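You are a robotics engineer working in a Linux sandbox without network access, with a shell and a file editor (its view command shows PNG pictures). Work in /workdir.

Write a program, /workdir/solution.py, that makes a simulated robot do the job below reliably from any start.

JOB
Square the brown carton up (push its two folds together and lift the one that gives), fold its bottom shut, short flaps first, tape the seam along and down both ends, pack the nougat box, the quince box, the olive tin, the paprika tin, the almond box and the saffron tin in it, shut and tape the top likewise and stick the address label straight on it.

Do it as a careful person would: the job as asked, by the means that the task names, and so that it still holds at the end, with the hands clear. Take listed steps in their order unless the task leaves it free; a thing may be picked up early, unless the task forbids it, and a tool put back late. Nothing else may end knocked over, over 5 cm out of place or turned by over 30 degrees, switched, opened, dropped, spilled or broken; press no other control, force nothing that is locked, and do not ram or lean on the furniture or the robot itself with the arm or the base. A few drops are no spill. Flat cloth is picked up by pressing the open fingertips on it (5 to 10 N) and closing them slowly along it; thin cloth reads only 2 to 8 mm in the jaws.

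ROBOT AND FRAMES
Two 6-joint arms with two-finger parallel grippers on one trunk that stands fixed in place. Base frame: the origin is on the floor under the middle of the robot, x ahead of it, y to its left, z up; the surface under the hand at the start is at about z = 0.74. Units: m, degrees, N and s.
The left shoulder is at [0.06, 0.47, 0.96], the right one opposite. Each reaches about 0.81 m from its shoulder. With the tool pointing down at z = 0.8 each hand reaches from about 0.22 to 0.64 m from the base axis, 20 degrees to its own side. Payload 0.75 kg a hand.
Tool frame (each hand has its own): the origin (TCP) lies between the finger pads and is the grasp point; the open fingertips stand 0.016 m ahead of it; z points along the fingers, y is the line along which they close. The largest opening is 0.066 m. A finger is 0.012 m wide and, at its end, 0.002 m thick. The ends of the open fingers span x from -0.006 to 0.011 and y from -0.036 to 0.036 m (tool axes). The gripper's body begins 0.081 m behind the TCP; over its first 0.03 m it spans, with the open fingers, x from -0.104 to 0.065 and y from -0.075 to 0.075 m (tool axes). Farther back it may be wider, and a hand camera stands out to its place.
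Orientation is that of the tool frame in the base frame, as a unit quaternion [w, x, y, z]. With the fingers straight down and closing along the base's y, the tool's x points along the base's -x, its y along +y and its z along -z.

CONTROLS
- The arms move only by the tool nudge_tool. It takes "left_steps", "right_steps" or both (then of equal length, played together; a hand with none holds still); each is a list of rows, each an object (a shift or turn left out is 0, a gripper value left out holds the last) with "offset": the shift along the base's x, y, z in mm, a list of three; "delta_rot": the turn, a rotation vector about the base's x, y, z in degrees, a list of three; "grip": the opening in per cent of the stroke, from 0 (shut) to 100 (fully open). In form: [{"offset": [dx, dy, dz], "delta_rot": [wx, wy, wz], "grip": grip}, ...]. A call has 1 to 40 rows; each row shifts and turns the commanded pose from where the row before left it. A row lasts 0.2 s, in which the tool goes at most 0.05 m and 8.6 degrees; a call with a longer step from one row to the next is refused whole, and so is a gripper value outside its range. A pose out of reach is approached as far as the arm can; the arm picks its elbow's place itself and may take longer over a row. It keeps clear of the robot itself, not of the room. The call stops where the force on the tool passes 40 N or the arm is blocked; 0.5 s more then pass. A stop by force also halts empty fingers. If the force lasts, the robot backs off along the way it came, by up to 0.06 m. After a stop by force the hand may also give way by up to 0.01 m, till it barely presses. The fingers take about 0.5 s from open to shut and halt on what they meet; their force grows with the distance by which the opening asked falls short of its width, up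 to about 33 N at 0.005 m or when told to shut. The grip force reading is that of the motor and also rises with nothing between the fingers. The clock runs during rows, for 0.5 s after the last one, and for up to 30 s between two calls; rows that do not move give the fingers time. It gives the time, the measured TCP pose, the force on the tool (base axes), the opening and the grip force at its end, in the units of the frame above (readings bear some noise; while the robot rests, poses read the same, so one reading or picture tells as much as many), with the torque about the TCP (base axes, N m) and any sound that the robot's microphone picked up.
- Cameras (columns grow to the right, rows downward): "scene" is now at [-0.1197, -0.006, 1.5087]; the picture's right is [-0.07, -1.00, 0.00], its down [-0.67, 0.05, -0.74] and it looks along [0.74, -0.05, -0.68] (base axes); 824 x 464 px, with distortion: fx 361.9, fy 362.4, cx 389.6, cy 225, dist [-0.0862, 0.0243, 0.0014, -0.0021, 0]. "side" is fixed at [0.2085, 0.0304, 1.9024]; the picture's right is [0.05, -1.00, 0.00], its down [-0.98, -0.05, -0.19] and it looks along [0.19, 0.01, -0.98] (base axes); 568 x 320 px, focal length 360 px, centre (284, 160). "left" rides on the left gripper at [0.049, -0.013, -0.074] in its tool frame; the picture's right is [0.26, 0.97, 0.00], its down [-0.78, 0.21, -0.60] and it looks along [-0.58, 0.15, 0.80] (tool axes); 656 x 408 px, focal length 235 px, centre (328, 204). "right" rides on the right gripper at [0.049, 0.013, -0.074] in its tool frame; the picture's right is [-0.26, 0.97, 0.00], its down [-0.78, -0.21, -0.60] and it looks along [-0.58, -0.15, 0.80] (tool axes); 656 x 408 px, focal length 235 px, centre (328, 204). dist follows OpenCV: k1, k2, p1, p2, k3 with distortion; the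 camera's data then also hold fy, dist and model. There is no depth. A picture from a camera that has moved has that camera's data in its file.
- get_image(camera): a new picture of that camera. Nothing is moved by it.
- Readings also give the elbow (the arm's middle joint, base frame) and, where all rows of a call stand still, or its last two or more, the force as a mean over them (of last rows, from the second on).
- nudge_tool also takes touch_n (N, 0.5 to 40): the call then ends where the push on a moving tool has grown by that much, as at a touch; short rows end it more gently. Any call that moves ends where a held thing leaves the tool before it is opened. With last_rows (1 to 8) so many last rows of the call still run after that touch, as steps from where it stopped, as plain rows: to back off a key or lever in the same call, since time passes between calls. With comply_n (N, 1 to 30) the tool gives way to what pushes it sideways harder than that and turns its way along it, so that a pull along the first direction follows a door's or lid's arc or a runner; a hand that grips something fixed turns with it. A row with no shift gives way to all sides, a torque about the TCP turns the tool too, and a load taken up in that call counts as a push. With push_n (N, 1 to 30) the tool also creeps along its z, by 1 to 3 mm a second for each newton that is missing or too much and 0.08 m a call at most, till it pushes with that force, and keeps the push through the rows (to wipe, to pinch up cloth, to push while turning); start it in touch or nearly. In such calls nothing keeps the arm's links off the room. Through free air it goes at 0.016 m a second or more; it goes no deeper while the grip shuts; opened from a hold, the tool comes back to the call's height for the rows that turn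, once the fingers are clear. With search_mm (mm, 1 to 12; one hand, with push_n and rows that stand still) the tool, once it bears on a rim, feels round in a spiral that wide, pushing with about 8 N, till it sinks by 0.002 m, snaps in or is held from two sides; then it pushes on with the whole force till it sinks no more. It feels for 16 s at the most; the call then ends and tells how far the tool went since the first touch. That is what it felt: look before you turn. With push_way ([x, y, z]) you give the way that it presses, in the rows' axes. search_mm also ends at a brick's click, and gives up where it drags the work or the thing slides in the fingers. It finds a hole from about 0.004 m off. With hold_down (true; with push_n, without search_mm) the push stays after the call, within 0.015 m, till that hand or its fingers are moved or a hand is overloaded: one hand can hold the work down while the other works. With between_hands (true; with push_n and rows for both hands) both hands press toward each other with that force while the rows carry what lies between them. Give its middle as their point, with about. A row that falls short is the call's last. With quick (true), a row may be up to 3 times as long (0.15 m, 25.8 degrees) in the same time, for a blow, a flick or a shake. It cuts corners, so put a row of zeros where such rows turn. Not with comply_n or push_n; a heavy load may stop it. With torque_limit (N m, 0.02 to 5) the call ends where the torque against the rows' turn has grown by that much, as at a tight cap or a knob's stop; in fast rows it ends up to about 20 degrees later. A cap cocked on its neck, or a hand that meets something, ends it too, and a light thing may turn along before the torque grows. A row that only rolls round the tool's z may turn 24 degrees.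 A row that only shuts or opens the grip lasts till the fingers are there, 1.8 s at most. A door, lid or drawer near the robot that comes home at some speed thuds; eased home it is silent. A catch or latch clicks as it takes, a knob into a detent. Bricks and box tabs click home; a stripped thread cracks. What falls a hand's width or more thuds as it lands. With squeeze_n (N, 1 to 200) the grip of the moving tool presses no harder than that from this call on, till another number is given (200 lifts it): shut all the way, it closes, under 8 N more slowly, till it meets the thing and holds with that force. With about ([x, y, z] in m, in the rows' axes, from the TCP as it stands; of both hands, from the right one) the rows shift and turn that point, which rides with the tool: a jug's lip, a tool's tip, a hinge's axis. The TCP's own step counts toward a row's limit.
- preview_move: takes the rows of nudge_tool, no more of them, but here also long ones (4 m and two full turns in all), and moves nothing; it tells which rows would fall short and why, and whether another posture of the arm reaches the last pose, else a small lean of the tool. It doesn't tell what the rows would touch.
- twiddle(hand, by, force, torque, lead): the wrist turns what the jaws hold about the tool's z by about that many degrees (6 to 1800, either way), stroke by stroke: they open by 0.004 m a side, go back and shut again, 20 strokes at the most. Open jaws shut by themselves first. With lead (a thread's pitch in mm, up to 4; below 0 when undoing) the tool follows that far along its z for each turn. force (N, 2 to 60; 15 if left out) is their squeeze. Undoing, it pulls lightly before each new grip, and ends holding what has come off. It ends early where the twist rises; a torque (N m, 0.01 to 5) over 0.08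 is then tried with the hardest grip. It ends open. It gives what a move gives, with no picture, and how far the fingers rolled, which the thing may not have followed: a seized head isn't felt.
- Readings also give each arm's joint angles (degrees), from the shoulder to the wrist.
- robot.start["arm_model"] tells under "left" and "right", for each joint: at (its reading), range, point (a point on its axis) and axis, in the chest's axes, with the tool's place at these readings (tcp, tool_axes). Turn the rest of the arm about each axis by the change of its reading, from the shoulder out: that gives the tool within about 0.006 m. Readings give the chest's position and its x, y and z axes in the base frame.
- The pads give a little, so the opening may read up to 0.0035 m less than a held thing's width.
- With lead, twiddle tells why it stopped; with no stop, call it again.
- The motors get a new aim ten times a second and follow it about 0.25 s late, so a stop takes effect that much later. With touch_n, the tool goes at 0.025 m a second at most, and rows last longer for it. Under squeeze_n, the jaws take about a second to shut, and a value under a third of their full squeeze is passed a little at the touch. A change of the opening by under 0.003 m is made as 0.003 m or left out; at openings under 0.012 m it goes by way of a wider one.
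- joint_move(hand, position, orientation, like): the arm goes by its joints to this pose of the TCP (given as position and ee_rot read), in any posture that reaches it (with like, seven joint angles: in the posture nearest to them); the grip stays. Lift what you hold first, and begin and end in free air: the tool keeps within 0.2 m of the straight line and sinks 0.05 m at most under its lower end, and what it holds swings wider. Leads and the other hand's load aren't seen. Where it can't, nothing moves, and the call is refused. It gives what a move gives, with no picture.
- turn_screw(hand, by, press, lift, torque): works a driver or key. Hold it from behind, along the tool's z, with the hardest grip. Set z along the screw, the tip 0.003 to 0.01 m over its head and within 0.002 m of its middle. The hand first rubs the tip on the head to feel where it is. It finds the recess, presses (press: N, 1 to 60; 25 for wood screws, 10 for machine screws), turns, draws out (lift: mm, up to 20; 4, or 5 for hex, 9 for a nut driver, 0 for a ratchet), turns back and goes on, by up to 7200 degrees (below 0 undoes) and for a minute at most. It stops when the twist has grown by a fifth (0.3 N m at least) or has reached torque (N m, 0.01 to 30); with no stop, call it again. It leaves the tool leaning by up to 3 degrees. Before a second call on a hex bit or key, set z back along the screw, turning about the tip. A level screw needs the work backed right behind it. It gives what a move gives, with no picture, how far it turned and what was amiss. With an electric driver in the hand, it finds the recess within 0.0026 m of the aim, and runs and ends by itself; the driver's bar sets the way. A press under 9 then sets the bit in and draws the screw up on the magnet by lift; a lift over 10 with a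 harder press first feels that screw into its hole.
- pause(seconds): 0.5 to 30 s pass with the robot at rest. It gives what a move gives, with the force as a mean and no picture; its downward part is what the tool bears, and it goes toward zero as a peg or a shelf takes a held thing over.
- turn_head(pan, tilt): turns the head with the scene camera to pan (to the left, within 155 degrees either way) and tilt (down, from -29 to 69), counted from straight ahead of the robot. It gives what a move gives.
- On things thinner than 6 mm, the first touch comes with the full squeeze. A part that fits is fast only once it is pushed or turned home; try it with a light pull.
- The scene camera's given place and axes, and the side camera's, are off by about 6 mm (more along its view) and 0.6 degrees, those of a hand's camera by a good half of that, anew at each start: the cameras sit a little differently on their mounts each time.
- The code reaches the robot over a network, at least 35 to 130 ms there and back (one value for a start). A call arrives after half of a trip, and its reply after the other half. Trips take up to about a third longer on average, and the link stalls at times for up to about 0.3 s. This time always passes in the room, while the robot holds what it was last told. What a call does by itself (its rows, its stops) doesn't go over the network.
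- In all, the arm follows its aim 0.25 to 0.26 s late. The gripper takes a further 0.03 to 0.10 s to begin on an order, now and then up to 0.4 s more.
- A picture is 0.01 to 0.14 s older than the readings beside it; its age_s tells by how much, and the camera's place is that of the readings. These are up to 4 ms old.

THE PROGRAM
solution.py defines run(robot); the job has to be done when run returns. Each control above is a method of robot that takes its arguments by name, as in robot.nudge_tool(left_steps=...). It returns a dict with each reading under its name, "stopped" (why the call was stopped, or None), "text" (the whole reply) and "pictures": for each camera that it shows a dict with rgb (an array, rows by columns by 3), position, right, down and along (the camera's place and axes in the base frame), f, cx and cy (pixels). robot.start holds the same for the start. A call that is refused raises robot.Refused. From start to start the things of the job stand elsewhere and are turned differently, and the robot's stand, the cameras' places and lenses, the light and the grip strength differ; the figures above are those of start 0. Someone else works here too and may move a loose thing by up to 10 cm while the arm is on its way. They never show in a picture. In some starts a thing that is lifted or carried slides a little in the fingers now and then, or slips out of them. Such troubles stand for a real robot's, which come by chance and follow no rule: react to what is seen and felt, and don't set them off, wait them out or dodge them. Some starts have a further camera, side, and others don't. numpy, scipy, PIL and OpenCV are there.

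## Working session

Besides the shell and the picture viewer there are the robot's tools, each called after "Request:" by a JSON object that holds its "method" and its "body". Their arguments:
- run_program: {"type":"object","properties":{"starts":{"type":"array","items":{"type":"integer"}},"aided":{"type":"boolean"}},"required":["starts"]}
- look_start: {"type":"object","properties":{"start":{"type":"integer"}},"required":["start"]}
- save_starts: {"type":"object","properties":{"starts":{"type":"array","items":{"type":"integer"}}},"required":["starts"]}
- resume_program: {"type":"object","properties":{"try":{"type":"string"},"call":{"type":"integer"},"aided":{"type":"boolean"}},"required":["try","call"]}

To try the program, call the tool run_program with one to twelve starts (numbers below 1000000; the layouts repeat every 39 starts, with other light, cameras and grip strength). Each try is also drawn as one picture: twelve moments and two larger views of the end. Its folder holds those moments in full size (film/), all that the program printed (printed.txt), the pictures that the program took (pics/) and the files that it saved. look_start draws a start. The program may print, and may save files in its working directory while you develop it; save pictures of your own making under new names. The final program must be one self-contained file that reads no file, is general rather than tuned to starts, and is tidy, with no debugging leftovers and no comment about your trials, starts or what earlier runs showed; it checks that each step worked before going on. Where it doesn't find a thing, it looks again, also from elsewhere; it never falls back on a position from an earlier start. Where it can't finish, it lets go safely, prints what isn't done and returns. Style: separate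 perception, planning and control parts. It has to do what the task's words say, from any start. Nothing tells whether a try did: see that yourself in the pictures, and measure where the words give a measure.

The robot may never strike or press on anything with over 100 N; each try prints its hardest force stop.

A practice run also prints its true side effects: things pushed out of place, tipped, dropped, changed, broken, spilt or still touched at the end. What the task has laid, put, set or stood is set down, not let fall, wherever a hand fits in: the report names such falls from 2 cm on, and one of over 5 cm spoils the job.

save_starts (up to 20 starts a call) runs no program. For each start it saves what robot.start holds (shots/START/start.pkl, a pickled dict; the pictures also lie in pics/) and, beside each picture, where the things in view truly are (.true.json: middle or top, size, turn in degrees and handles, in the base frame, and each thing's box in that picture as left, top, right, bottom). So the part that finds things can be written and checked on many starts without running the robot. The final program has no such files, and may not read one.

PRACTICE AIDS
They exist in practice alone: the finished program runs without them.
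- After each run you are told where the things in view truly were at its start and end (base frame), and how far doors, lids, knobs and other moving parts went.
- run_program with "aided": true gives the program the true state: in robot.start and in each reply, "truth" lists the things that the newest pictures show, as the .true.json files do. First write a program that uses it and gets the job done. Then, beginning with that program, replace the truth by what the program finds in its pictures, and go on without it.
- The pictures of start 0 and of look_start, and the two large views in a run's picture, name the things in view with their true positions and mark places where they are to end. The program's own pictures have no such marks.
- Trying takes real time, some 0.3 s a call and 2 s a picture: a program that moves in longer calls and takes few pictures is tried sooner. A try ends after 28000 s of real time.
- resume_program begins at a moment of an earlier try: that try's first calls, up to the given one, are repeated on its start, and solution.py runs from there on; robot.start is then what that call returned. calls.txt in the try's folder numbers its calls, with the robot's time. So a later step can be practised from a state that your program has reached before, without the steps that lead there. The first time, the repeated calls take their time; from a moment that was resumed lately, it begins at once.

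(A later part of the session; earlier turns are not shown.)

View /workdir/tmp/a.png

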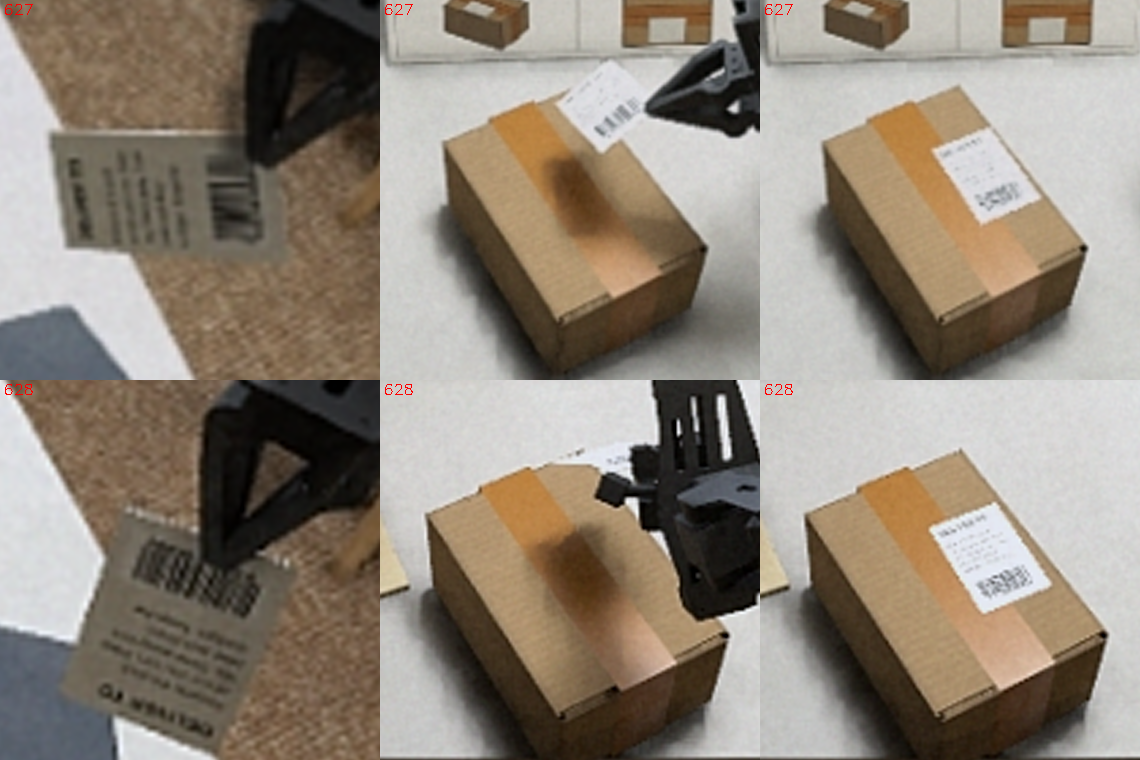

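```bash
cd /workdir; md5sum solution.py runs/15[12]_*/solution.py | awk '{print $1}' | sort | uniq -c; python3 -m py_compile solution.py && echo compiles; python3 tmp/unused.py; grep -nE "^(import|from) " solution.py; grep -nE "open\(|pickle|imwrite|imread|np\.(load|save)|truth|TRUTH|VERBOSE|RESUME|UNTIL|sleep" solution.py; grep -n "print(" solution.py; grep -niE "trial|earlier run|start [0-9]|debug|todo" solution.py; cat runs/15[12]_*/printed.txt | wc -c
```

```text
     25 597d5ee164e207000b7ffefdecf06cee
compiles
unused ['run']
undefined set()
edges {'step'}
blocks {'eye', 'beyond'}
axes {'angle'}
axes {'angle'}
3195 143
2:import contextlib
3:import functools
4:import itertools
6:import cv2
7:import numpy as np
8:from scipy.spatial.transform import Rotation
2571:                higher += self.pop_open(higher)
2578:    def pop_open(self, higher):
3145:            print(f"Not done: sticking the label on straight; it is {askew:.0f} degrees askew.")
3195:        print(f"Stopped because {failure}. Not done: {', '.join(name for name, _ in steps)}.")
0
```

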